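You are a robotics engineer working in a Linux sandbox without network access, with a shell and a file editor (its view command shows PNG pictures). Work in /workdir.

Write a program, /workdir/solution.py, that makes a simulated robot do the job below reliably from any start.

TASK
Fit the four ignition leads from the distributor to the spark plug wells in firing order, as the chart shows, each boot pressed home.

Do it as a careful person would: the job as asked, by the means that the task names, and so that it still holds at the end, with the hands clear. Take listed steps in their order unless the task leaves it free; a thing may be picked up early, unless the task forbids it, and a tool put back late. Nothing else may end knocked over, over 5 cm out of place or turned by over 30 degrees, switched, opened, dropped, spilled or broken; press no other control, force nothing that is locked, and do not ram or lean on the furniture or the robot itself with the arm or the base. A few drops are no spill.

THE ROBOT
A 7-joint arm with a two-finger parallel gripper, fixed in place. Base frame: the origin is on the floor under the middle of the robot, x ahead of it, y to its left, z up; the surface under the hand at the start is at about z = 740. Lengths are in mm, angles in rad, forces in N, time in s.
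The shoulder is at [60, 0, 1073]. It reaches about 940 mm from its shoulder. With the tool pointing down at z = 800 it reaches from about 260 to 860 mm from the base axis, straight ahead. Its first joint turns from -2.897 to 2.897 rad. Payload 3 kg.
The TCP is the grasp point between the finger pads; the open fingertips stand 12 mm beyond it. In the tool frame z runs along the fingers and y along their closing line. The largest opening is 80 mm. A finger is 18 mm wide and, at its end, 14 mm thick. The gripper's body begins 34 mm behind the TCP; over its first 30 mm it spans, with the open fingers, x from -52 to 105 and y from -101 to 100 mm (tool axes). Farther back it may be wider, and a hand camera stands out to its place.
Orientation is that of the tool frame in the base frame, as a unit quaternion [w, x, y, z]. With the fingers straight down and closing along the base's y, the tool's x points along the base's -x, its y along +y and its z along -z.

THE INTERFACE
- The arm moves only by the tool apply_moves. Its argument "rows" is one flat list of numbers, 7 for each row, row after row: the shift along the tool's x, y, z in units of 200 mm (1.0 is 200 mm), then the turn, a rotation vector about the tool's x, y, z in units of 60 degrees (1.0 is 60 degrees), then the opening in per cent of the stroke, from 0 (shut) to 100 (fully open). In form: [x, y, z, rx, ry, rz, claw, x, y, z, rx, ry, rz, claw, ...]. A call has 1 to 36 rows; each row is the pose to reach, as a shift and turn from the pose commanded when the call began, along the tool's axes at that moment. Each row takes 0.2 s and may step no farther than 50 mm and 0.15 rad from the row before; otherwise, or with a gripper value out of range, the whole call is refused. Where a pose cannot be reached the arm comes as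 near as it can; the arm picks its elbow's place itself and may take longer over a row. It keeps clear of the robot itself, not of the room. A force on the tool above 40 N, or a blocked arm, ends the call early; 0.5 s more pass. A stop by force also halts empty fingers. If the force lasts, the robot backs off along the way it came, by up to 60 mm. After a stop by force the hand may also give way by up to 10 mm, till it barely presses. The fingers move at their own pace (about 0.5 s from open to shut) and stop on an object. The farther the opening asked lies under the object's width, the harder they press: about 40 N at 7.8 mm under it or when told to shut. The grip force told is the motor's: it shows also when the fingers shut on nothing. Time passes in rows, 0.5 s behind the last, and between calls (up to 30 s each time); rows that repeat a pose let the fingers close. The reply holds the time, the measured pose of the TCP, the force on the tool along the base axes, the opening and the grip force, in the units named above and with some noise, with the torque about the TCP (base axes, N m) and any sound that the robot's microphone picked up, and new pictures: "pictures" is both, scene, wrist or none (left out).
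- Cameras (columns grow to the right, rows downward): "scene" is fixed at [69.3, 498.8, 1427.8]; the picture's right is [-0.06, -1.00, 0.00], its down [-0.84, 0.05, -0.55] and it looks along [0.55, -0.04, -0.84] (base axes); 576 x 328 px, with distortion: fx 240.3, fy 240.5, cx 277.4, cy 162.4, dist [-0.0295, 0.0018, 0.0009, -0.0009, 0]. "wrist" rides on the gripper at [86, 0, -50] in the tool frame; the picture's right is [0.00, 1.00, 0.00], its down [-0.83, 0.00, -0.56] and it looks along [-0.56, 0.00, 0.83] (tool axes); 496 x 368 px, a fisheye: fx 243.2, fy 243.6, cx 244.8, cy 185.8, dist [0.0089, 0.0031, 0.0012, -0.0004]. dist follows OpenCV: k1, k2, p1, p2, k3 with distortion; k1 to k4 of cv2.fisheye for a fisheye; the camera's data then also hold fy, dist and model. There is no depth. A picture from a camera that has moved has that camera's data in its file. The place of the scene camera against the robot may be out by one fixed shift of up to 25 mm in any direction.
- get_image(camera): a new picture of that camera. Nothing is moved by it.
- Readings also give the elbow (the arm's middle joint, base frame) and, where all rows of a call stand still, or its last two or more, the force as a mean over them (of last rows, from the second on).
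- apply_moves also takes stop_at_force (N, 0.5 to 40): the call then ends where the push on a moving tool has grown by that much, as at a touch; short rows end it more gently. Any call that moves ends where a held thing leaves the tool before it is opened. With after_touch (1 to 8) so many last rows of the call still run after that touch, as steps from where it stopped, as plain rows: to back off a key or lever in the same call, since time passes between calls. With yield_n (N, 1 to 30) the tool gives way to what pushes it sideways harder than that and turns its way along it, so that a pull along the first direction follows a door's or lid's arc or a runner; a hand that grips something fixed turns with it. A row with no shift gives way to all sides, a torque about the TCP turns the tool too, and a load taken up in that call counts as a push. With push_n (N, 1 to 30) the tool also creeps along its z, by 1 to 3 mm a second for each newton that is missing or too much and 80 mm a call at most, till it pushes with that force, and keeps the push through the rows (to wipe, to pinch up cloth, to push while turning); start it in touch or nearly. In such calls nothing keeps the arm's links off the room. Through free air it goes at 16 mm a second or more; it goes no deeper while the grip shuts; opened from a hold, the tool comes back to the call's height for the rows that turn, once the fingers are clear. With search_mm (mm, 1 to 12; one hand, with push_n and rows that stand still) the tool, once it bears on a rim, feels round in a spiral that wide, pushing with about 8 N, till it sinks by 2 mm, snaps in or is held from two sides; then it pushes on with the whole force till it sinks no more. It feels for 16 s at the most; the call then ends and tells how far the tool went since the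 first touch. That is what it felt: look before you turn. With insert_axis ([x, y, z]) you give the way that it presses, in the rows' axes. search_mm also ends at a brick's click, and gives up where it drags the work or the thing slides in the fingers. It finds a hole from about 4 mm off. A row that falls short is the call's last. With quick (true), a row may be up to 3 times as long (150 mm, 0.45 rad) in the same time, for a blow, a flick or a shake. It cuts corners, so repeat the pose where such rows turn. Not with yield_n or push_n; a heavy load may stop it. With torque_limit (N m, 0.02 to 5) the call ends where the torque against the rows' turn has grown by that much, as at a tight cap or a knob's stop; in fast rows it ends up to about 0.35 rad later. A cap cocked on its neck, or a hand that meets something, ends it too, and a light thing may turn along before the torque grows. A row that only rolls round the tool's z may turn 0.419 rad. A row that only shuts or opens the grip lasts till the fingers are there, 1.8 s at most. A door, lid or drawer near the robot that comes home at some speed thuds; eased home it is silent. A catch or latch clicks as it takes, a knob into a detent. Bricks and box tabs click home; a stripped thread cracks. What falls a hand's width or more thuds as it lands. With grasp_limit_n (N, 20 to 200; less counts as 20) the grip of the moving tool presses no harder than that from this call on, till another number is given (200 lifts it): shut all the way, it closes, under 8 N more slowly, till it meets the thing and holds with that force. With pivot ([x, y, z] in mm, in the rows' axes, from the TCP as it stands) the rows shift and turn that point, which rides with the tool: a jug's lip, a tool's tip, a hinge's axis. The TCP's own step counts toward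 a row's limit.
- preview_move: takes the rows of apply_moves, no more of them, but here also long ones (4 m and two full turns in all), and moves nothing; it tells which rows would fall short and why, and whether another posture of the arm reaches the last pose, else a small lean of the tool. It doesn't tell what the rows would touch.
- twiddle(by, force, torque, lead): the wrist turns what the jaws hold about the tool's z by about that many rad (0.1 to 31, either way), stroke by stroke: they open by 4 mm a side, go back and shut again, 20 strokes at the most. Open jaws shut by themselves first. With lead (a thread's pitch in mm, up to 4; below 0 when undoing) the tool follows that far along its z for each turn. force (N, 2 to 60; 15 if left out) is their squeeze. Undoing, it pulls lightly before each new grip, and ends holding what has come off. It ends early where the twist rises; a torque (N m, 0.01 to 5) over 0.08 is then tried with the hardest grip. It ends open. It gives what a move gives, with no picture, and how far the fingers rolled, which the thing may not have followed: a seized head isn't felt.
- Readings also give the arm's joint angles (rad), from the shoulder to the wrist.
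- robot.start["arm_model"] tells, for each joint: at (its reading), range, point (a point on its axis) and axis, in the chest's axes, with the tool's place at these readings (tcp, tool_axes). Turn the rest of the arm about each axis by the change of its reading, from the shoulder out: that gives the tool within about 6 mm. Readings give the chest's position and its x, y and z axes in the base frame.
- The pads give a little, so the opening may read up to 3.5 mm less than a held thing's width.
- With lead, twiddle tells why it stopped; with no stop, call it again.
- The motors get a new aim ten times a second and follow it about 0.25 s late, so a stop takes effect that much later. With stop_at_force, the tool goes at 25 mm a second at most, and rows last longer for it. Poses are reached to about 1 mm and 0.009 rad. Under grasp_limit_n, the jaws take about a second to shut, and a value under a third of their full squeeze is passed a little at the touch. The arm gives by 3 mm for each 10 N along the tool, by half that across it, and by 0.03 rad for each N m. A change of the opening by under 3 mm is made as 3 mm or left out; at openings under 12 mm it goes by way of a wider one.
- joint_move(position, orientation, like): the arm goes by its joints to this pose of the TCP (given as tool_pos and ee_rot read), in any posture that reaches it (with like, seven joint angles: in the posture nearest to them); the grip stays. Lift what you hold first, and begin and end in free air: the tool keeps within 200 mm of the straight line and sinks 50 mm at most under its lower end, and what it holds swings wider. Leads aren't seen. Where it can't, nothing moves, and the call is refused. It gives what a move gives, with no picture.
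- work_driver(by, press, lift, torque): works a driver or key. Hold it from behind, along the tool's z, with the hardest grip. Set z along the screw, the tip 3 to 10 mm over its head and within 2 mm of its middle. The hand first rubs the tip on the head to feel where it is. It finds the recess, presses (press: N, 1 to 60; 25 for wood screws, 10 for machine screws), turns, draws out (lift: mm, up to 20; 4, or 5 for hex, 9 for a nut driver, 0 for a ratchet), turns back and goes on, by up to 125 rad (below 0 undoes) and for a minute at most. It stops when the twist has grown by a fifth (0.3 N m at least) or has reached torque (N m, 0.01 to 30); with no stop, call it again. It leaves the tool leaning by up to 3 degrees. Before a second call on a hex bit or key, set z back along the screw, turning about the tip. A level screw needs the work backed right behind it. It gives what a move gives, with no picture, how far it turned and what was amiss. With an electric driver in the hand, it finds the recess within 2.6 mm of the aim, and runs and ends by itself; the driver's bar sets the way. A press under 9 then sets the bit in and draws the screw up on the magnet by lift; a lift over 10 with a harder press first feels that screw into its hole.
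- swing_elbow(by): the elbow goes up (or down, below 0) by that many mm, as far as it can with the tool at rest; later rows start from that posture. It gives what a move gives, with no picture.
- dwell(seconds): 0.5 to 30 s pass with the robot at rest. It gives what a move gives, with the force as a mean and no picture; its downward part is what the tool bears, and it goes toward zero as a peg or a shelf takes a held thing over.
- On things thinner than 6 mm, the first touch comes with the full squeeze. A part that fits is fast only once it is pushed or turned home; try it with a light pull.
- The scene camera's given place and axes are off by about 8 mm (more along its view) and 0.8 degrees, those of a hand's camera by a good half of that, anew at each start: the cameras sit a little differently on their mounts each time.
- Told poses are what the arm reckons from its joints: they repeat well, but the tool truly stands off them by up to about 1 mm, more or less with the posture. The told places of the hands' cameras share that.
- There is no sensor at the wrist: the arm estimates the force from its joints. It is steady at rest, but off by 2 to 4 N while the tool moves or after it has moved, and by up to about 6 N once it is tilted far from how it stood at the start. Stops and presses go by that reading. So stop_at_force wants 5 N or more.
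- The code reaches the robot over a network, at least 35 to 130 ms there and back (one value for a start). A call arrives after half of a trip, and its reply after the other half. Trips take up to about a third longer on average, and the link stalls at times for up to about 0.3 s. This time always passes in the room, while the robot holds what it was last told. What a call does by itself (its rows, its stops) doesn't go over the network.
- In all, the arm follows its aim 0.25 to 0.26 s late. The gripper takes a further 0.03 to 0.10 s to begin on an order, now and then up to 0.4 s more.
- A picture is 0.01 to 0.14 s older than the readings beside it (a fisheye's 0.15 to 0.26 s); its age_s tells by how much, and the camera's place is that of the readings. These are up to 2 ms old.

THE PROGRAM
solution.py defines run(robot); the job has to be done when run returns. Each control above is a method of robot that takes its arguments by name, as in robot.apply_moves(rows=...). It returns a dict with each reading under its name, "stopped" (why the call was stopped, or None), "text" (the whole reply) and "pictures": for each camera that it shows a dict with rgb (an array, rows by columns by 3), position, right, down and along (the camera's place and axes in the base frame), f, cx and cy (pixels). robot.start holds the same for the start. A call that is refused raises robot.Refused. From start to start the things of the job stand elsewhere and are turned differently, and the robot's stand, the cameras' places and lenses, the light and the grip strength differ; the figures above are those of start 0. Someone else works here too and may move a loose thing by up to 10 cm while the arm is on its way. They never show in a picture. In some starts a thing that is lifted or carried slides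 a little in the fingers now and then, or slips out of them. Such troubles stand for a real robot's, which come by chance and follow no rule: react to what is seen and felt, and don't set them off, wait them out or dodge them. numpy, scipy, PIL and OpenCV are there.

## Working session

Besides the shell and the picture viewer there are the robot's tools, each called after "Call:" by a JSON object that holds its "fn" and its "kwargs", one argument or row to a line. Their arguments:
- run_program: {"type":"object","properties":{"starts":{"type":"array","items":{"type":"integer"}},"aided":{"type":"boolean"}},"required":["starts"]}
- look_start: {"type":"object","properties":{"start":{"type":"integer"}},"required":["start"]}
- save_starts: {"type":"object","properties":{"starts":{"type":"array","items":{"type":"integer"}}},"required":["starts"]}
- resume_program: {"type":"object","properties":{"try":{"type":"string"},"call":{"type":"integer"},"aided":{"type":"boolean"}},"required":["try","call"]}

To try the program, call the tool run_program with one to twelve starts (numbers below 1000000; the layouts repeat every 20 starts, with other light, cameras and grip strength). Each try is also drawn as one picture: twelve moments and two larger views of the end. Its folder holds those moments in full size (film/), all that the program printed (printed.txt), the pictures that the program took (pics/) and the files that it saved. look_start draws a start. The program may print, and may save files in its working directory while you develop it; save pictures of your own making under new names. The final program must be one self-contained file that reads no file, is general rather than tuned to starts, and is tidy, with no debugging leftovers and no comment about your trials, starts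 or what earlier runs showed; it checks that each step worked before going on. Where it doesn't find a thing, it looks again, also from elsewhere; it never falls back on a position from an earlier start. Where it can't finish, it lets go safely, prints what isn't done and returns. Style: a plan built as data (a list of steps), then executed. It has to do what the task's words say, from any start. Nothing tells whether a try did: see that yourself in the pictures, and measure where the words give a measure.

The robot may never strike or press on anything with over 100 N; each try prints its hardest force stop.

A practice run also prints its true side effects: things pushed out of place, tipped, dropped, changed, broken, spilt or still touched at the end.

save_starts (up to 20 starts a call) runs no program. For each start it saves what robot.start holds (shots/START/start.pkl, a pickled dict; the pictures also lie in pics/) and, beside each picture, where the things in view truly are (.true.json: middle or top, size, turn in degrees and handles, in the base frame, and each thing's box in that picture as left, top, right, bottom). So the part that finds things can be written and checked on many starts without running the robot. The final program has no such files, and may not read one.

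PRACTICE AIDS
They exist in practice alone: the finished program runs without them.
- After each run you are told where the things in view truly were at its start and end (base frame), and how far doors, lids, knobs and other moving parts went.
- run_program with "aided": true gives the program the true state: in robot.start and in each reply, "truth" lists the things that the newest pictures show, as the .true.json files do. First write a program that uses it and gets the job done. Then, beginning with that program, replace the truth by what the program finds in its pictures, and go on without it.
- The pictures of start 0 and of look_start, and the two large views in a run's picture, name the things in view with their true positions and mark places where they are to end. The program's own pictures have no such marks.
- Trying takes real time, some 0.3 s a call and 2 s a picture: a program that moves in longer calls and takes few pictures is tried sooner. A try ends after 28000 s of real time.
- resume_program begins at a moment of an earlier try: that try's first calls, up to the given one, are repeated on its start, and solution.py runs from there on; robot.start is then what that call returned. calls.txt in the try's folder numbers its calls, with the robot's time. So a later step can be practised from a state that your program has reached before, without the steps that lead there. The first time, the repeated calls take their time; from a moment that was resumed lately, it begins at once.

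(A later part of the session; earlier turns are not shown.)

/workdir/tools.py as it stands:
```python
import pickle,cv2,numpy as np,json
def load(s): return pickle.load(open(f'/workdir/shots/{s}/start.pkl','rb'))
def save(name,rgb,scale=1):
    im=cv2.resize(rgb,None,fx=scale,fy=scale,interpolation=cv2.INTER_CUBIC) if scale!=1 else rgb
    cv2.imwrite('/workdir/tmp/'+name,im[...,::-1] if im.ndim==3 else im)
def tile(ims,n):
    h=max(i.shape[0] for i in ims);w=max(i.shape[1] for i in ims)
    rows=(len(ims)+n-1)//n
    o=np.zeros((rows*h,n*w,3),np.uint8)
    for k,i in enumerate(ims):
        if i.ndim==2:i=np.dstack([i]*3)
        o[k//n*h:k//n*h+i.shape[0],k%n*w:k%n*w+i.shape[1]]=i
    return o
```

View /workdir/tmp/sc0.png

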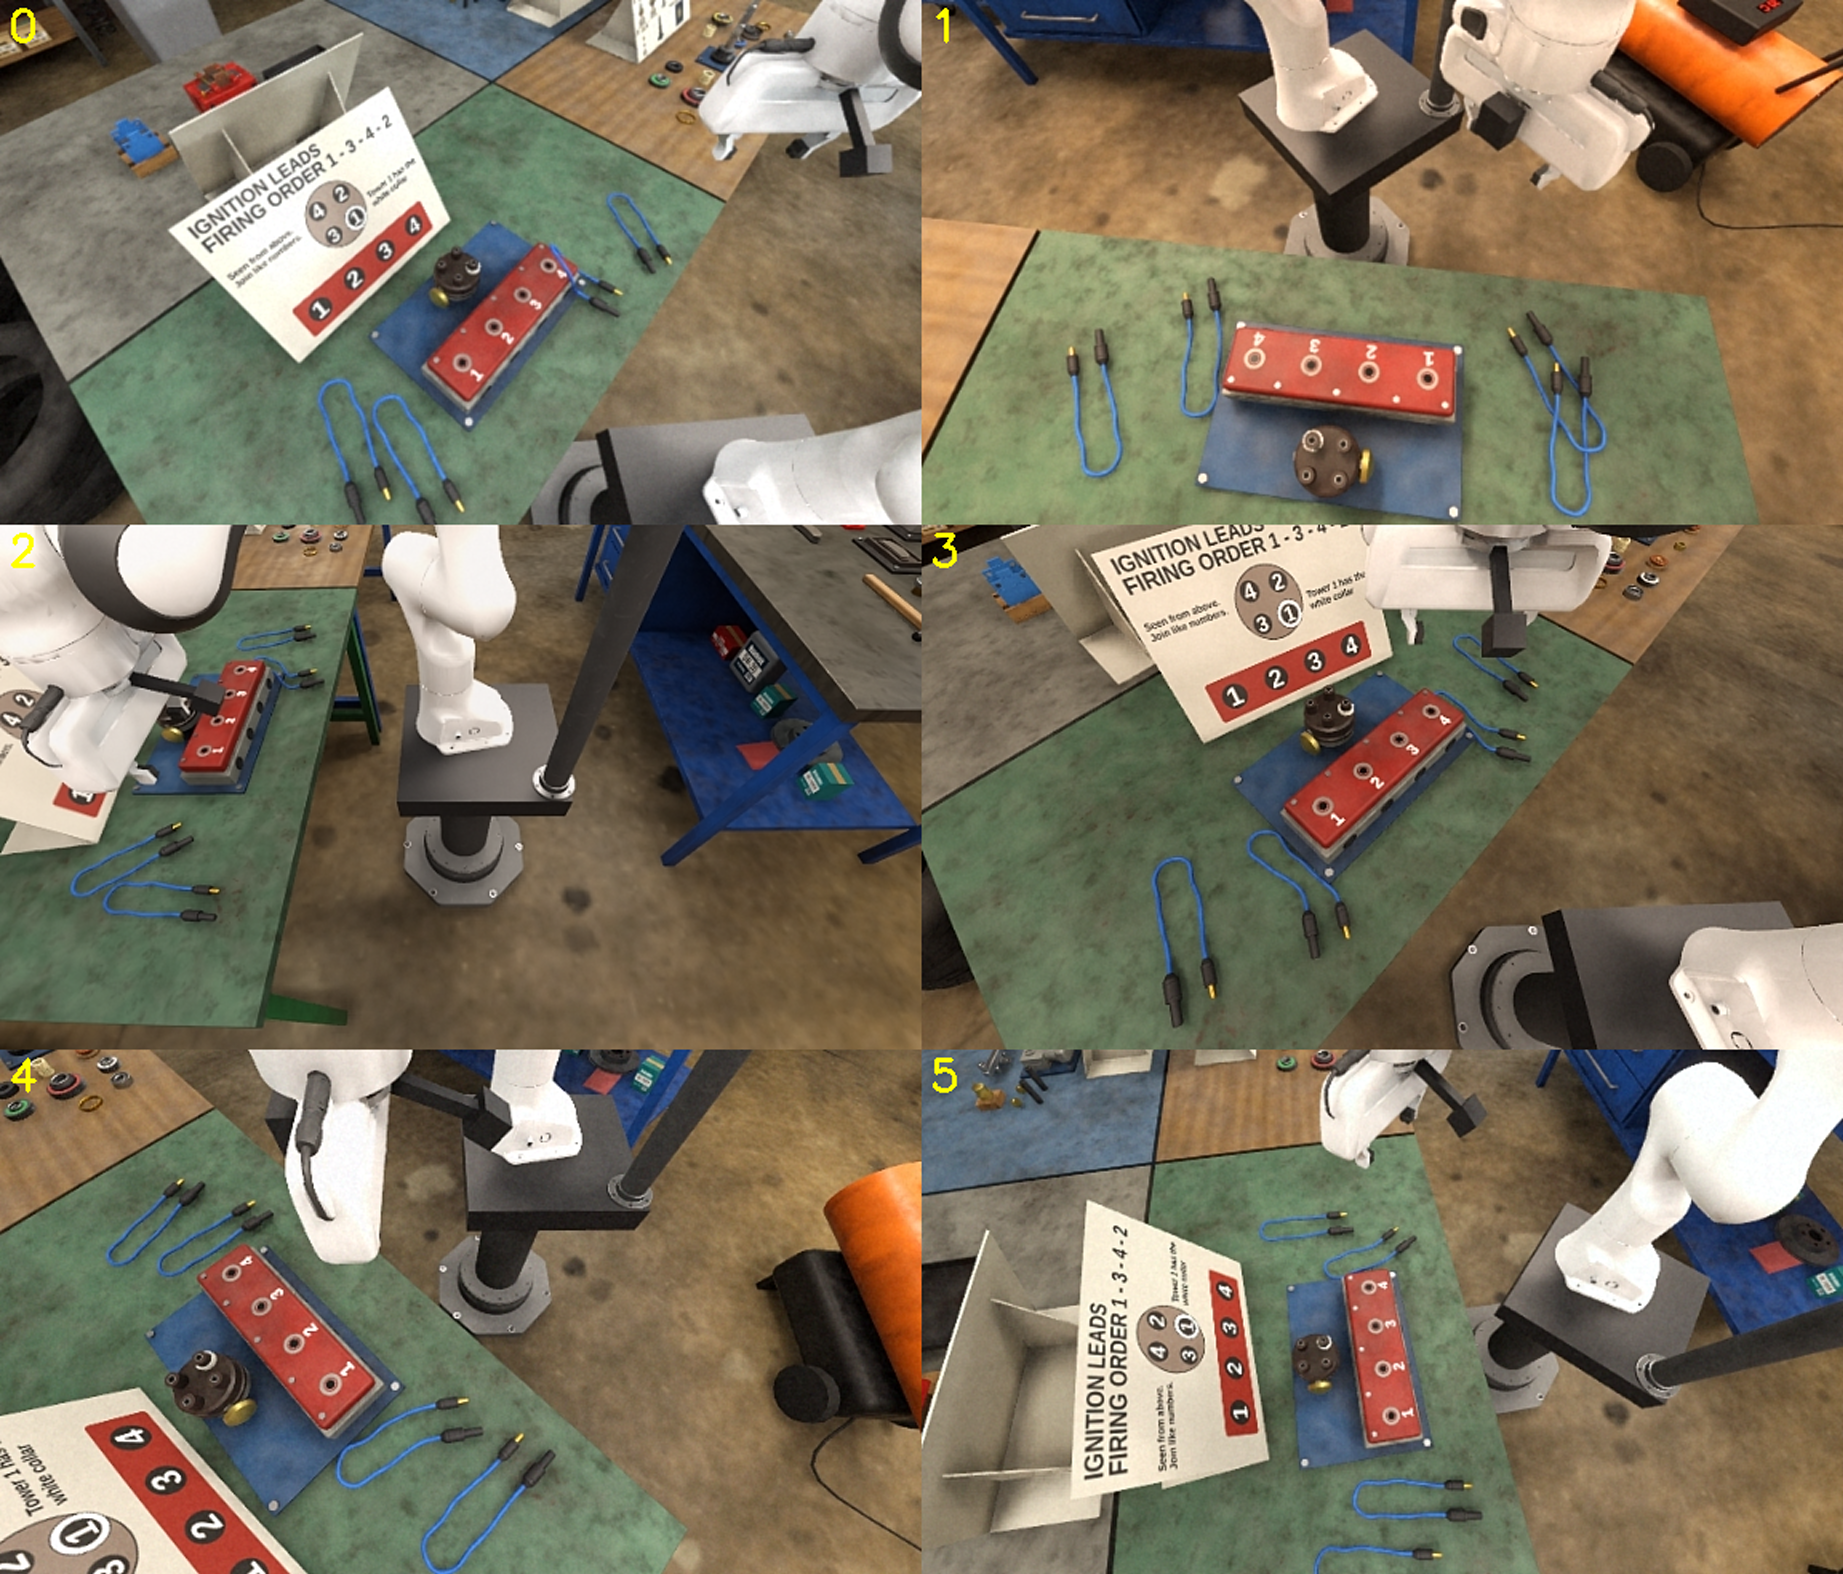

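View /workdir/tmp/sc1.png

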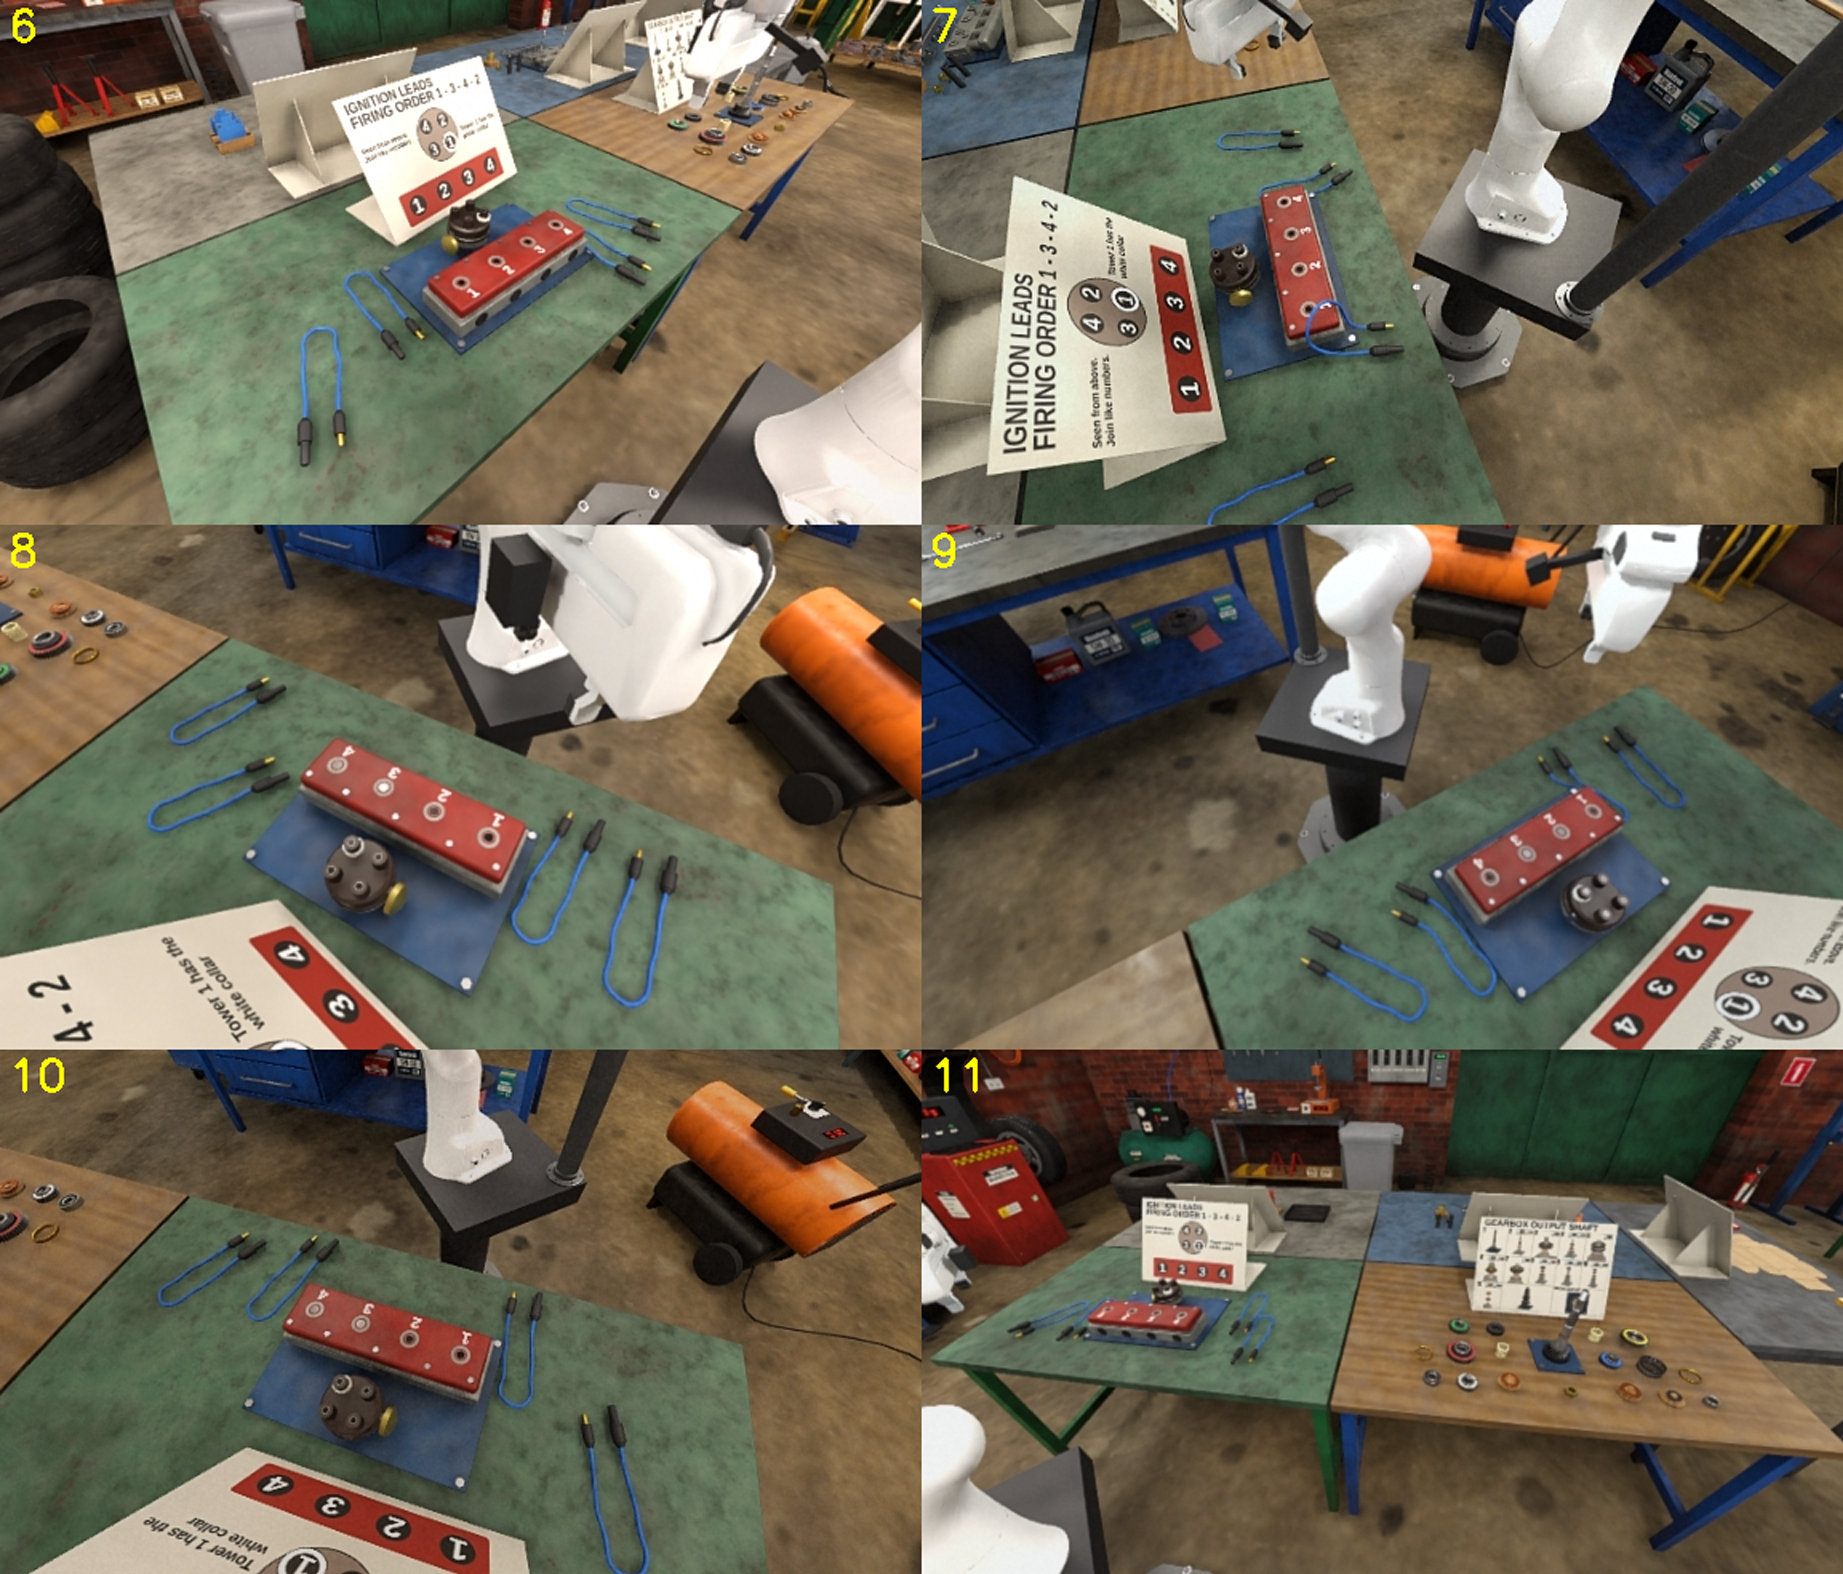

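View /workdir/tmp/sc2.png

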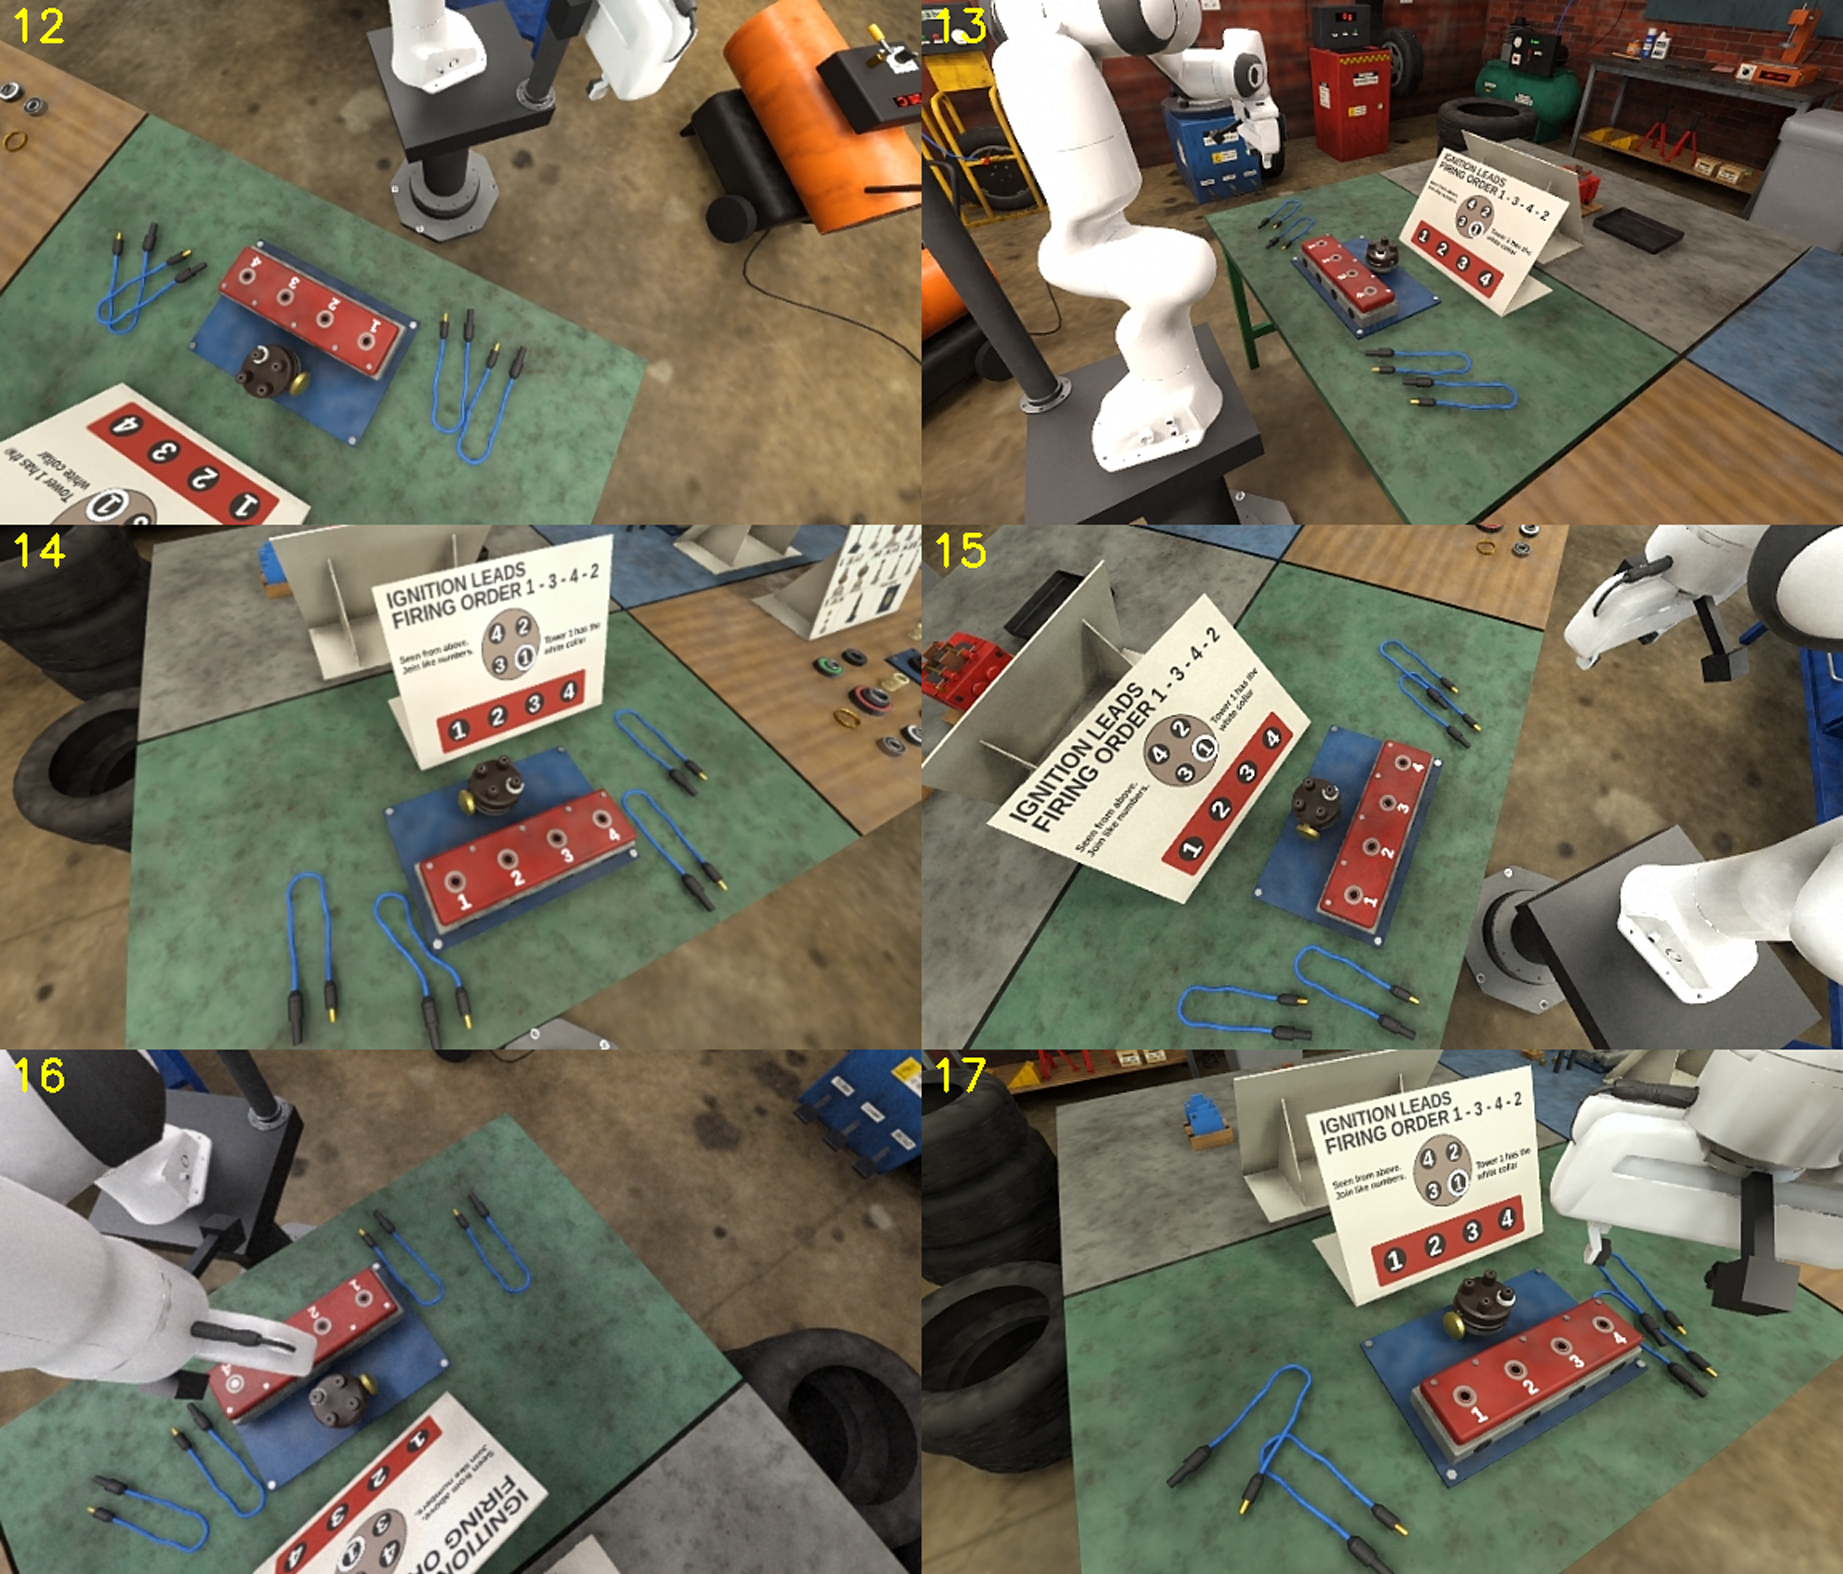

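```bash
cd /workdir && python3 -c "
from tools import *
for s in range(20):
    T={}
    for c in ('scene','wrist'):
        for t in json.load(open(f'shots/{s}/pics/000_{c}.true.json'))['things']:
            T[(t['name'],tuple(t['centre']))]=t
    print('start',s)
    for (n,c),t in T.items():
        if 'boot' in n: print('   ',n[:5],c,t.get('yaw'),t.get('tilt'),'r=%.0f az=%.0f'%(np.hypot(c[0]-60,c[1]),np.degrees(np.arctan2(c[1],c[0]-60))))
        else: print('  ',n,c,t.get('top_z'))
"
```

```text
start 0
   ignition lead (193.0, 645.0, 744.0) 749.0
    spark (80.0, 620.0, 749.0) -66.0 90 r=620 az=88
    distr (105.0, 581.0, 748.0) -67.0 90 r=583 az=86
   ignition lead (165.0, 548.0, 744.0) 749.0
    spark (55.0, 512.0, 749.0) -60.0 90 r=512 az=91
    distr (83.0, 475.0, 748.0) -60.0 90 r=476 az=87
   ignition lead (439.0, 231.0, 789.0) 843.0
    spark (376.0, 167.0, 750.0) -38.0 89 r=357 az=28
    distr (416.0, 143.0, 748.0) -38.0 91 r=384 az=22
   ignition lead (591.0, 43.0, 744.0) 749.0
    spark (476.0, 47.0, 749.0) -81.0 90 r=419 az=6
    distr (490.0, 3.0, 748.0) -81.0 90 r=430 az=0
start 1
   ignition lead (161.0, 797.0, 747.0) 755.0
    spark (63.0, 737.0, 757.0) -49.0 94 r=737 az=90
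    distr (94.0, 713.0, 749.0) -50.0 85 r=714 az=87
   ignition lead (106.0, 744.0, 745.0) 749.0
    spark (55.0, 642.0, 749.0) -14.0 90 r=642 az=90
    distr (100.0, 635.0, 748.0) -16.0 90 r=636 az=86
   ignition lead (513.0, 353.0, 744.0) 749.0
    spark (439.0, 262.0, 749.0) -21.0 90 r=461 az=35
    distr (484.0, 252.0, 748.0) -21.0 90 r=493 az=31
   ignition lead (680.0, 330.0, 744.0) 749.0
    spark (627.0, 228.0, 749.0) -16.0 90 r=611 az=22
    distr (673.0, 222.0, 748.0) -16.0 90 r=652 az=20
start 2
   ignition lead (600.0, 418.0, 744.0) 749.0
    spark (489.0, 448.0, 749.0) -94.0 90 r=620 az=46
    distr (492.0, 402.0, 748.0) -94.0 90 r=590 az=43
   ignition lead (686.0, 359.0, 744.0) 749.0
    spark (579.0, 317.0, 749.0) -57.0 90 r=608 az=31
    distr (609.0, 282.0, 748.0) -57.0 90 r=617 az=27
   ignition lead (505.0, -177.0, 751.0) 762.0
    spark (402.0, -131.0, 749.0) -72.0 90 r=366 az=-21
    distr (423.0, -172.0, 748.0) -72.0 90 r=402 az=-25
   ignition lead (576.0, -319.0, 744.0) 749.0
    spark (461.0, -322.0, 749.0) -77.0 90 r=514 az=-39
    distr (477.0, -365.0, 748.0) -77.0 90 r=554 az=-41
start 3
   ignition lead (175.0, 762.0, 744.0) 749.0
    spark (61.0, 740.0, 749.0) -67.0 90 r=740 az=90
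    distr (85.0, 700.0, 748.0) -67.0 90 r=700 az=88
   ignition lead (231.0, 611.0, 744.0) 749.0
    spark (136.0, 572.0, 749.0) -76.0 90 r=577 az=82
    distr (154.0, 529.0, 748.0) -75.0 90 r=537 az=80
   ignition lead (515.0, 307.0, 744.0) 749.0
    spark (425.0, 231.0, 749.0) -19.0 90 r=432 az=32
    distr (470.0, 223.0, 748.0) -19.0 90 r=467 az=29
   ignition lead (685.0, 236.0, 744.0) 749.0
    spark (579.0, 191.0, 749.0) -55.0 90 r=553 az=20
    distr (611.0, 156.0, 748.0) -55.0 90 r=573 az=16
   firing order chart (652.0, 660.0, 873.0) None
start 4
   ignition lead (185.0, 728.0, 744.0) 749.0
    spark (86.0, 668.0, 749.0) -48.0 90 r=669 az=88
    distr (122.0, 639.0, 748.0) -48.0 90 r=642 az=84
   ignition lead (300.0, 634.0, 744.0) 749.0
    spark (192.0, 620.0, 749.0) -82.0 90 r=634 az=78
    distr (205.0, 575.0, 748.0) -82.0 90 r=593 az=76
   ignition lead (665.0, 289.0, 744.0) 749.0
    spark (563.0, 236.0, 749.0) -51.0 90 r=556 az=25
    distr (597.0, 204.0, 748.0) -51.0 90 r=574 az=21
   ignition lead (784.0, 253.0, 744.0) 749.0
    spark (708.0, 166.0, 749.0) -30.0 90 r=669 az=14
    distr (751.0, 149.0, 748.0) -30.0 90 r=707 az=12
start 5
   ignition lead (129.0, 776.0, 744.0) 749.0
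    spark (23.0, 731.0, 749.0) -56.0 90 r=732 az=93
    distr (54.0, 697.0, 748.0) -56.0 90 r=697 az=90
   ignition lead (140.0, 658.0, 744.0) 749.0
    spark (34.0, 611.0, 749.0) -55.0 90 r=612 az=92
    distr (66.0, 578.0, 748.0) -55.0 90 r=578 az=89
   ignition lead (480.0, 318.0, 744.0) 749.0
    spark (415.0, 220.0, 749.0) -13.0 90 r=418 az=32
    distr (461.0, 217.0, 748.0) -13.0 90 r=456 az=28
   ignition lead (657.0, 338.0, 744.0) 749.0
    spark (559.0, 278.0, 749.0) -48.0 90 r=571 az=29
    distr (595.0, 249.0, 748.0) -48.0 90 r=590 az=25
start 6
   ignition lead (605.0, 427.0, 744.0) 749.0
    spark (511.0, 493.0, 749.0) -114.0 90 r=668 az=48
    distr (499.0, 449.0, 748.0) -114.0 90 r=628 az=46
   ignition lead (676.0, 291.0, 744.0) 749.0
    spark (564.0, 319.0, 749.0) -93.0 90 r=596 az=32
    distr (569.0, 273.0, 748.0) -93.0 90 r=578 az=28
   ignition lead (518.0, -143.0, 752.0) 766.0
    spark (406.0, -121.0, 749.0) -88.0 90 r=367 az=-19
    distr (413.0, -167.0, 748.0) -89.0 90 r=391 az=-25
   ignition lead (566.0, -256.0, 744.0) 749.0
    spark (451.0, -262.0, 749.0) -76.0 90 r=471 az=-34
    distr (469.0, -305.0, 748.0) -76.0 90 r=510 az=-37
start 7
   ignition lead (176.0, 742.0, 744.0) 749.0
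    spark (87.0, 668.0, 749.0) -39.0 90 r=669 az=88
    distr (127.0, 644.0, 748.0) -39.0 90 r=647 az=84
   ignition lead (209.0, 456.0, 790.0) 847.0
    spark (119.0, 433.0, 750.0) -56.0 91 r=437 az=82
    distr (150.0, 398.0, 748.0) -58.0 90 r=408 az=77
   ignition lead (484.0, 199.0, 744.0) 749.0
    spark (400.0, 116.0, 749.0) -20.0 90 r=359 az=19
    distr (445.0, 107.0, 748.0) -20.0 90 r=400 az=16
   ignition lead (677.0, 119.0, 744.0) 749.0
    spark (567.0, 84.0, 749.0) -61.0 90 r=514 az=9
    distr (595.0, 47.0, 748.0) -61.0 90 r=537 az=5
start 8
   ignition lead (114.0, 622.0, 744.0) 749.0
    spark (18.0, 558.0, 749.0) -45.0 90 r=560 az=94
    distr (55.0, 530.0, 748.0) -45.0 90 r=530 az=91
   ignition lead (194.0, 525.0, 744.0) 749.0
    spark (92.0, 472.0, 749.0) -51.0 90 r=473 az=86
    distr (126.0, 440.0, 748.0) -51.0 90 r=445 az=81
   ignition lead (671.0, 233.0, 744.0) 749.0
    spark (555.0, 233.0, 749.0) -78.0 90 r=547 az=25
    distr (571.0, 189.0, 748.0) -78.0 90 r=545 az=20
   ignition lead (658.0, 48.0, 744.0) 749.0
    spark (546.0, 21.0, 749.0) -65.0 90 r=486 az=2
    distr (572.0, -18.0, 748.0) -65.0 90 r=512 az=-2
   firing order chart (515.0, 658.0, 873.0) None
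start 9
   ignition lead (688.0, -27.0, 744.0) 749.0
    spark (636.0, 76.0, 749.0) -142.0 90 r=581 az=8
    distr (604.0, 43.0, 748.0) -142.0 90 r=546 az=5
   ignition lead (555.0, -109.0, 744.0) 749.0
    spark (492.0, -27.0, 749.0) -149.0 90 r=433 az=-4
    distr (456.0, -57.0, 748.0) -148.0 90 r=400 az=-8
   ignition lead (324.0, -474.0, 744.0) 749.0
    spark (230.0, -403.0, 749.0) -101.0 90 r=437 az=-67
    distr (227.0, -449.0, 748.0) -101.0 90 r=479 az=-70
   ignition lead (210.0, -561.0, 744.0) 749.0
    spark (104.0, -516.0, 749.0) -102.0 90 r=518 az=-85
    distr (101.0, -562.0, 748.0) -102.0 90 r=563 az=-86
start 10
   ignition lead (196.0, 769.0, 744.0) 749.0
    spark (125.0, 679.0, 749.0) -27.0 90 r=682 az=85
    distr (169.0, 664.0, 748.0) -27.0 90 r=673 az=81
   ignition lead (203.0, 520.0, 744.0) 749.0
    spark (115.0, 449.0, 749.0) -44.0 90 r=452 az=83
    distr (152.0, 421.0, 748.0) -44.0 90 r=431 az=78
   ignition lead (529.0, 190.0, 744.0) 749.0
    spark (421.0, 148.0, 749.0) -57.0 90 r=390 az=22
    distr (452.0, 113.0, 748.0) -57.0 90 r=408 az=16
   ignition lead (675.0, 90.0, 744.0) 749.0
    spark (561.0, 74.0, 749.0) -71.0 90 r=506 az=8
    distr (582.0, 33.0, 748.0) -71.0 90 r=523 az=4
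start 11
   ignition lead (159.0, 812.0, 744.0) 749.0
    spark (44.0, 811.0, 749.0) -78.0 90 r=811 az=91
    distr (60.0, 767.0, 748.0) -78.0 90 r=767 az=90
   ignition lead (254.0, 749.0, 744.0) 749.0
    spark (161.0, 680.0, 749.0) -42.0 90 r=687 az=82
    distr (200.0, 654.0, 748.0) -42.0 90 r=669 az=78
   ignition lead (684.0, 447.0, 744.0) 749.0
    spark (591.0, 380.0, 749.0) -43.0 90 r=653 az=36
    distr (626.0, 356.0, 748.0) -46.0 90 r=669 az=32
   ignition lead (648.0, 321.0, 744.0) 749.0
    spark (551.0, 258.0, 749.0) -47.0 90 r=555 az=28
    distr (588.0, 230.0, 748.0) -45.0 90 r=576 az=24
start 12
   ignition lead (183.0, 780.0, 744.0) 749.0
    spark (91.0, 710.0, 749.0) -42.0 90 r=711 az=87
    distr (130.0, 684.0, 748.0) -41.0 90 r=688 az=84
   ignition lead (222.0, 712.0, 744.0) 749.0
    spark (154.0, 618.0, 749.0) -24.0 90 r=625 az=81
    distr (199.0, 606.0, 748.0) -24.0 90 r=622 az=77
   ignition lead (760.0, 364.0, 749.0) 751.0
    spark (645.0, 353.0, 750.0) -74.0 88 r=683 az=31
    distr (664.0, 314.0, 749.0) -75.0 86 r=681 az=27
   ignition lead (779.0, 355.0, 744.0) 749.0
    spark (716.0, 253.0, 749.0) -21.0 90 r=703 az=21
    distr (784.0, 246.0, 748.0) -12.0 90 r=765 az=19
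start 13
   ignition lead (548.0, 638.0, 744.0) 749.0
    spark (447.0, 583.0, 749.0) -50.0 90 r=700 az=56
    distr (481.0, 552.0, 748.0) -51.0 90 r=694 az=53
   ignition lead (530.0, 500.0, 744.0) 749.0
    spark (424.0, 454.0, 749.0) -55.0 90 r=582 az=51
    distr (456.0, 420.0, 748.0) -55.0 90 r=577 az=47
   ignition lead (532.0, -168.0, 744.0) 749.0
    spark (449.0, -89.0, 749.0) -122.0 90 r=399 az=-13
    distr (430.0, -131.0, 748.0) -122.0 90 r=393 az=-19
   ignition lead (549.0, -278.0, 744.0) 749.0
    spark (469.0, -195.0, 749.0) -124.0 90 r=453 az=-25
    distr (448.0, -237.0, 748.0) -124.0 90 r=455 az=-31
start 14
   ignition lead (206.0, 703.0, 744.0) 749.0
    spark (103.0, 652.0, 749.0) -52.0 90 r=653 az=86
    distr (136.0, 620.0, 748.0) -52.0 90 r=625 az=83
   ignition lead (245.0, 554.0, 744.0) 749.0
    spark (166.0, 485.0, 749.0) -53.0 90 r=496 az=78
    distr (198.0, 452.0, 748.0) -53.0 90 r=473 az=73
   ignition lead (570.0, 230.0, 744.0) 749.0
    spark (478.0, 162.0, 749.0) -42.0 90 r=448 az=21
    distr (516.0, 136.0, 748.0) -42.0 90 r=476 az=17
   ignition lead (767.0, 269.0, 744.0) 749.0
    spark (679.0, 194.0, 749.0) -39.0 90 r=649 az=17
    distr (719.0, 171.0, 748.0) -39.0 90 r=681 az=15
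start 15
   ignition lead (228.0, 745.0, 744.0) 749.0
    spark (153.0, 658.0, 749.0) -29.0 90 r=665 az=82
    distr (196.0, 641.0, 748.0) -30.0 90 r=655 az=78
   ignition lead (194.0, 562.0, 744.0) 749.0
    spark (94.0, 506.0, 749.0) -49.0 90 r=507 az=86
    distr (129.0, 475.0, 748.0) -49.0 90 r=480 az=82
   ignition lead (615.0, 174.0, 744.0) 749.0
    spark (500.0, 165.0, 749.0) -74.0 90 r=470 az=21
    distr (519.0, 123.0, 748.0) -74.0 90 r=475 az=15
   ignition lead (716.0, 172.0, 747.0) 751.0
    spark (601.0, 160.0, 750.0) -74.0 86 r=564 az=16
    distr (621.0, 119.0, 748.0) -73.0 90 r=573 az=12
start 16
   ignition lead (88.0, 709.0, 744.0) 749.0
    spark (-12.0, 652.0, 749.0) -49.0 90 r=656 az=96
    distr (23.0, 622.0, 748.0) -49.0 90 r=623 az=93
   ignition lead (145.0, 546.0, 744.0) 749.0
    spark (55.0, 475.0, 749.0) -41.0 90 r=475 az=91
    distr (94.0, 450.0, 748.0) -41.0 90 r=451 az=86
   ignition lead (554.0, 313.0, 744.0) 749.0
    spark (470.0, 234.0, 749.0) -35.0 90 r=472 az=30
    distr (511.0, 213.0, 748.0) -35.0 90 r=499 az=25
   ignition lead (643.0, 226.0, 744.0) 749.0
    spark (604.0, 117.0, 749.0) -8.0 90 r=556 az=12
    distr (650.0, 117.0, 748.0) -8.0 90 r=601 az=11
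   firing order chart (578.0, 598.0, 873.0) None
start 17
   ignition lead (270.0, 697.0, 746.0) 750.0
    spark (166.0, 761.0, 749.0) -111.0 90 r=768 az=82
    distr (160.0, 672.0, 749.0) -93.0 86 r=679 az=82
   ignition lead (199.0, 612.0, 744.0) 749.0
    spark (138.0, 514.0, 749.0) -22.0 90 r=520 az=81
    distr (183.0, 504.0, 748.0) -21.0 90 r=519 az=76
   ignition lead (691.0, 201.0, 745.0) 751.0
    spark (580.0, 169.0, 750.0) -63.0 87 r=547 az=18
    distr (608.0, 131.0, 748.0) -62.0 90 r=563 az=13
   ignition lead (591.0, 196.0, 744.0) 749.0
    spark (495.0, 132.0, 749.0) -45.0 90 r=455 az=17
    distr (532.0, 104.0, 748.0) -46.0 90 r=483 az=12
start 18
   ignition lead (161.0, 723.0, 744.0) 749.0
    spark (59.0, 669.0, 749.0) -51.0 90 r=669 az=90
    distr (93.0, 637.0, 748.0) -51.0 90 r=638 az=87
   ignition lead (228.0, 694.0, 744.0) 749.0
    spark (139.0, 621.0, 749.0) -39.0 90 r=626 az=83
    distr (179.0, 597.0, 748.0) -39.0 90 r=609 az=79
   ignition lead (493.0, 286.0, 744.0) 749.0
    spark (380.0, 265.0, 749.0) -45.0 90 r=415 az=40
    distr (417.0, 237.0, 748.0) -45.0 90 r=429 az=34
   ignition lead (721.0, 201.0, 744.0) 749.0
    spark (620.0, 144.0, 749.0) -49.0 90 r=578 az=14
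    distr (655.0, 114.0, 748.0) -49.0 90 r=606 az=11
start 19
   ignition lead (155.0, 754.0, 744.0) 749.0
    spark (40.0, 749.0, 749.0) -76.0 90 r=749 az=92
    distr (57.0, 706.0, 748.0) -76.0 90 r=706 az=90
   ignition lead (212.0, 684.0, 744.0) 749.0
    spark (105.0, 662.0, 749.0) -76.0 90 r=664 az=86
    distr (122.0, 619.0, 748.0) -76.0 90 r=622 az=84
   ignition lead (486.0, 297.0, 750.0) 757.0
    spark (380.0, 278.0, 753.0) 92.0 98 r=424 az=41
    distr (395.0, 241.0, 748.0) 127.0 89 r=413 az=36
   ignition lead (535.0, 262.0, 746.0) 751.0
    spark (496.0, 152.0, 749.0) -8.0 89 r=462 az=19
    distr (553.0, 155.0, 748.0) -6.0 90 r=517 az=17
```

View /workdir/tmp/sc3.png

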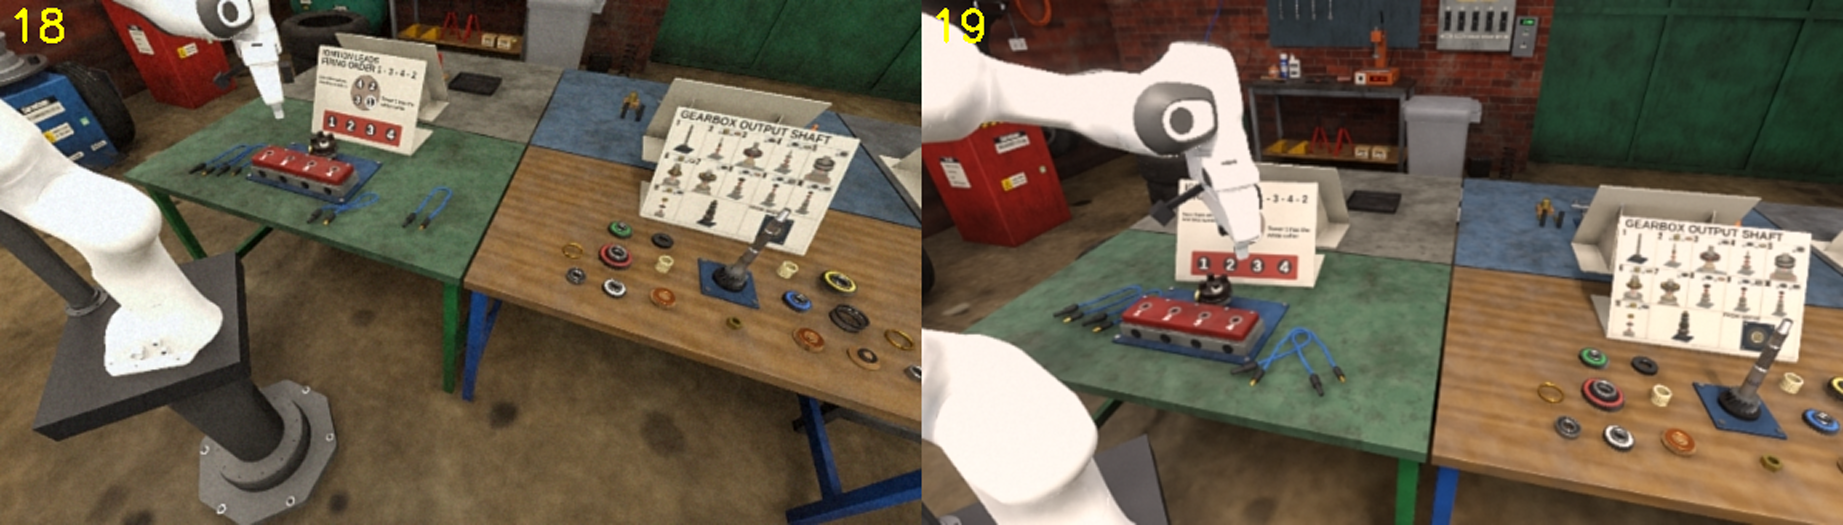

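```bash
cd /workdir && mkdir -p dev && cat > dev/base.py <<'E'
import numpy as np, cv2, pickle, time
from scipy.spatial.transform import Rotation as Rot
UP=np.array([0,0,1.0])
def unit(v):
    v=np.asarray(v,float); return v/np.linalg.norm(v,axis=-1,keepdims=True)
def q2R(q): return Rot.from_quat([q[1],q[2],q[3],q[0]]).as_matrix()
def R2q(R):
    x,y,z,w=Rot.from_matrix(R).as_quat(); return [float(w),float(x),float(y),float(z)]
def lean(az,tilt):
    """tool pointing down, leaning so the fingers point along heading az by tilt; camera on the side opposite to the heading"""
    h=np.array([np.cos(az),np.sin(az),0]); z=np.sin(tilt)*h-np.cos(tilt)*UP; x=-np.cos(tilt)*h-np.sin(tilt)*UP
    return np.column_stack([x,np.cross(z,x),z])
CAM=np.array([86,0,-50.]); LOOK=unit([-0.562,0,0.827])
class Bot:
    def __init__(s,robot):
        s.r=robot; s.last=robot.start; s.p=np.array(s.last['tool_pos'],float); s.R=q2R(s.last['ee_rot']); s.claw=100 if s.last['finger_force']<5 else 0; s.log=[]
    def sync(s):
        s.p=np.array(s.last['tool_pos'],float); s.R=q2R(s.last['ee_rot'])
    def move(s,p=None,R=None,claw=None,step=40,turn=0.13,hold=0,**kw):
        p=s.p if p is None else np.array(p,float); R=s.R if R is None else R
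        if claw is not None: s.claw=claw
        dp=s.R.T@(p-s.p); rv=Rot.from_matrix(s.R.T@R).as_rotvec()
        n=int(max(1,np.ceil(np.linalg.norm(dp)/step),np.ceil(np.linalg.norm(rv)/turn)))
        n=min(n,36-hold)
        rows=[]
        for k in list(range(1,n+1))+[n]*hold: rows+=list(dp*k/n/200)+list(rv*k/n/(np.pi/3))+[s.claw]
        s.last=s.r.apply_moves(rows=[float(x) for x in rows],**kw)
        err=np.array(s.last['tool_pos'])-p; ae=Rot.from_matrix(q2R(s.last['ee_rot']).T@R).magnitude()
        print('move',np.round(p),'err',np.round(err,1),round(ae,3),s.last['stopped'],'F',s.last['contact_force'],'w',s.last['gripper_width'],s.last['finger_force'],'q',s.last['joint angles'],'t',s.last['t'])
        if s.last['stopped'] or kw.get('push_n') or np.linalg.norm(err)>5: print(s.last['text']); s.sync()
        else: s.p,s.R=p,R
        return s.last
    def jmove(s,p,R,like=None):
        kw={} if like is None else {'like':[float(x) for x in like]}
        s.last=s.r.joint_move(position=[float(x) for x in p],orientation=R2q(R),**kw)
        print('jmove',np.round(p),'err',np.round(np.array(s.last['tool_pos'])-p,1),s.last['stopped'],'q',s.last['joint angles'],'t',s.last['t'])
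        s.p,s.R=np.array(p,float),R
    def pic(s,tag,cam='wrist'):
        r=s.r.get_image(camera=cam)
        d=dict(r['pictures'][cam]); d['tag']=tag; d['cam']=cam; d['truth']=r.get('truth'); d['read']={k:v for k,v in s.last.items() if k not in('pictures','truth')}; d['reply']={k:v for k,v in r.items() if k not in('pictures','truth')}
        s.log.append(d); return d
    def view(s,target,az,tilt,dist):
        R=lean(az,tilt); return np.array(target)-R@(CAM+LOOK*dist),R
    def dump(s): pickle.dump(s.log,open('log.pkl','wb'))
E
cat >> tools.py <<'E'
def project(c,P):
    P=np.asarray(P,float)-c['position']; x=P@c['right'];y=P@c['down'];z=P@c['along']
    k=c['dist']
    if c['model']=='fisheye':
        r=np.hypot(x,y)+1e-9; th=np.arctan2(r,z); t2=th*th; s=th*(1+t2*(k[0]+t2*(k[1]+t2*(k[2]+t2*k[3]))))/r
        return np.stack([c['f']*x*s+c['cx'],c['fy']*y*s+c['cy']],-1)
    z=np.maximum(z,1e-3);x=x/z;y=y/z;r2=np.minimum(x*x+y*y,4);s=1+r2*(k[0]+r2*(k[1]+r2*k[4]))
    return np.stack([c['f']*(x*s+2*k[2]*x*y+k[3]*(r2+2*x*x))+c['cx'],c['fy']*(y*s+k[2]*(r2+2*y*y)+2*k[3]*x*y)+c['cy']],-1)
def ray(c,uv):
    uv=np.asarray(uv,float);K=np.array([[c['f'],0,c['cx']],[0,c['fy'],c['cy']],[0,0,1]])
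    if c['model']=='fisheye':
        x=(uv[...,0]-c['cx'])/c['f'];y=(uv[...,1]-c['cy'])/c['fy'];td=np.hypot(x,y)+1e-9;th=td.copy();k=c['dist']
        for _ in range(8):
            t2=th*th;th=td/(1+t2*(k[0]+t2*(k[1]+t2*(k[2]+t2*k[3]))))
        v=np.stack([x/td*np.sin(th),y/td*np.sin(th),np.cos(th)],-1)
    else:
        n=cv2.undistortPoints(uv.reshape(-1,1,2),K,np.array(c['dist'])).reshape(uv.shape);v=np.concatenate([n,np.ones_like(n[...,:1])],-1);v/=np.linalg.norm(v,axis=-1,keepdims=True)
    return v@np.array([c['right'],c['down'],c['along']])
def onplane(c,uv,z):
    r=ray(c,uv);return c['position']+r*((z-c['position'][2])/r[...,2:3])
E
python3 -c "
from tools import *
d=load(0);c=d['pictures']['wrist'];s=d['pictures']['scene']
for a,b in [((448,48),(289,227)),((422,72),(309,204)),((390,100),(327,184)),((353,131),(342,166))]:
    r1=ray(c,a);r2=ray(s,b);A=np.array([r1,-r2]).T;t=np.linalg.lstsq(A,s['position']-c['position'],rcond=None)[0];print(c['position']+r1*t[0],s['position']+r2*t[1])
print(onplane(s,(286,167),840))
"

```

```text
[269.23385164 455.10926846 806.89432264] [269.50272111 455.22302896 806.97304193]
[325.42530691 394.97177796 815.50940062] [326.75132525 395.48267771 815.98110947]
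[382.59441147 336.35036644 819.72682371] [382.6765918  336.3779293  819.76181588]
[442.90461985 279.68651479 817.1318128 ] [441.9185971  279.41405309 816.62845797]
[434.73315344 450.28083438 840.        ]
```

```bash
cd /workdir && cat > dev/e1.py <<'E'
def run(robot):
    b=Bot(robot); D=np.radians
    print(dir(robot))
    C=np.array([355,366,812.]); T=np.array([433,448,840.])
    try:
        for tag,tg,az,tilt,dist in [('eng0',(C+T)/2,45,-34,300),('eng1',C,45,-34,200),('eng2',C,45,0,220),('eng3',C,0,-20,220),('eng4',C,90,-20,220),('dist0',T,45,-15,150),('dist1',T,45,15,170),('dist2',T,90,15,170),('well',[326,395,812],45,-34,120),('side',C,45,30,200)]:
            p,R=b.view(tg,D(az),D(tilt),dist)
            if tag in('dist2','side','well'): b.move(b.p+[0,0,60])
            b.move(p,R); b.pic(tag)
        b.move(b.p+[0,0,80])
        for tag,tg,az,tilt,dist in [('boot0',[540,30,748],9,-34,250),('boot1',[483,25,748],9,-34,130),('boot2',[483,25,748],9,-45,140)]:
            p,R=b.view(tg,D(az),D(tilt),dist); b.move(p,R); b.pic(tag)
        b.pic('scene','scene')
        print(b.log[-1]['reply'])
    finally: b.dump()
E
cat dev/base.py dev/e1.py > solution.py
```

```text
(no output)
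```

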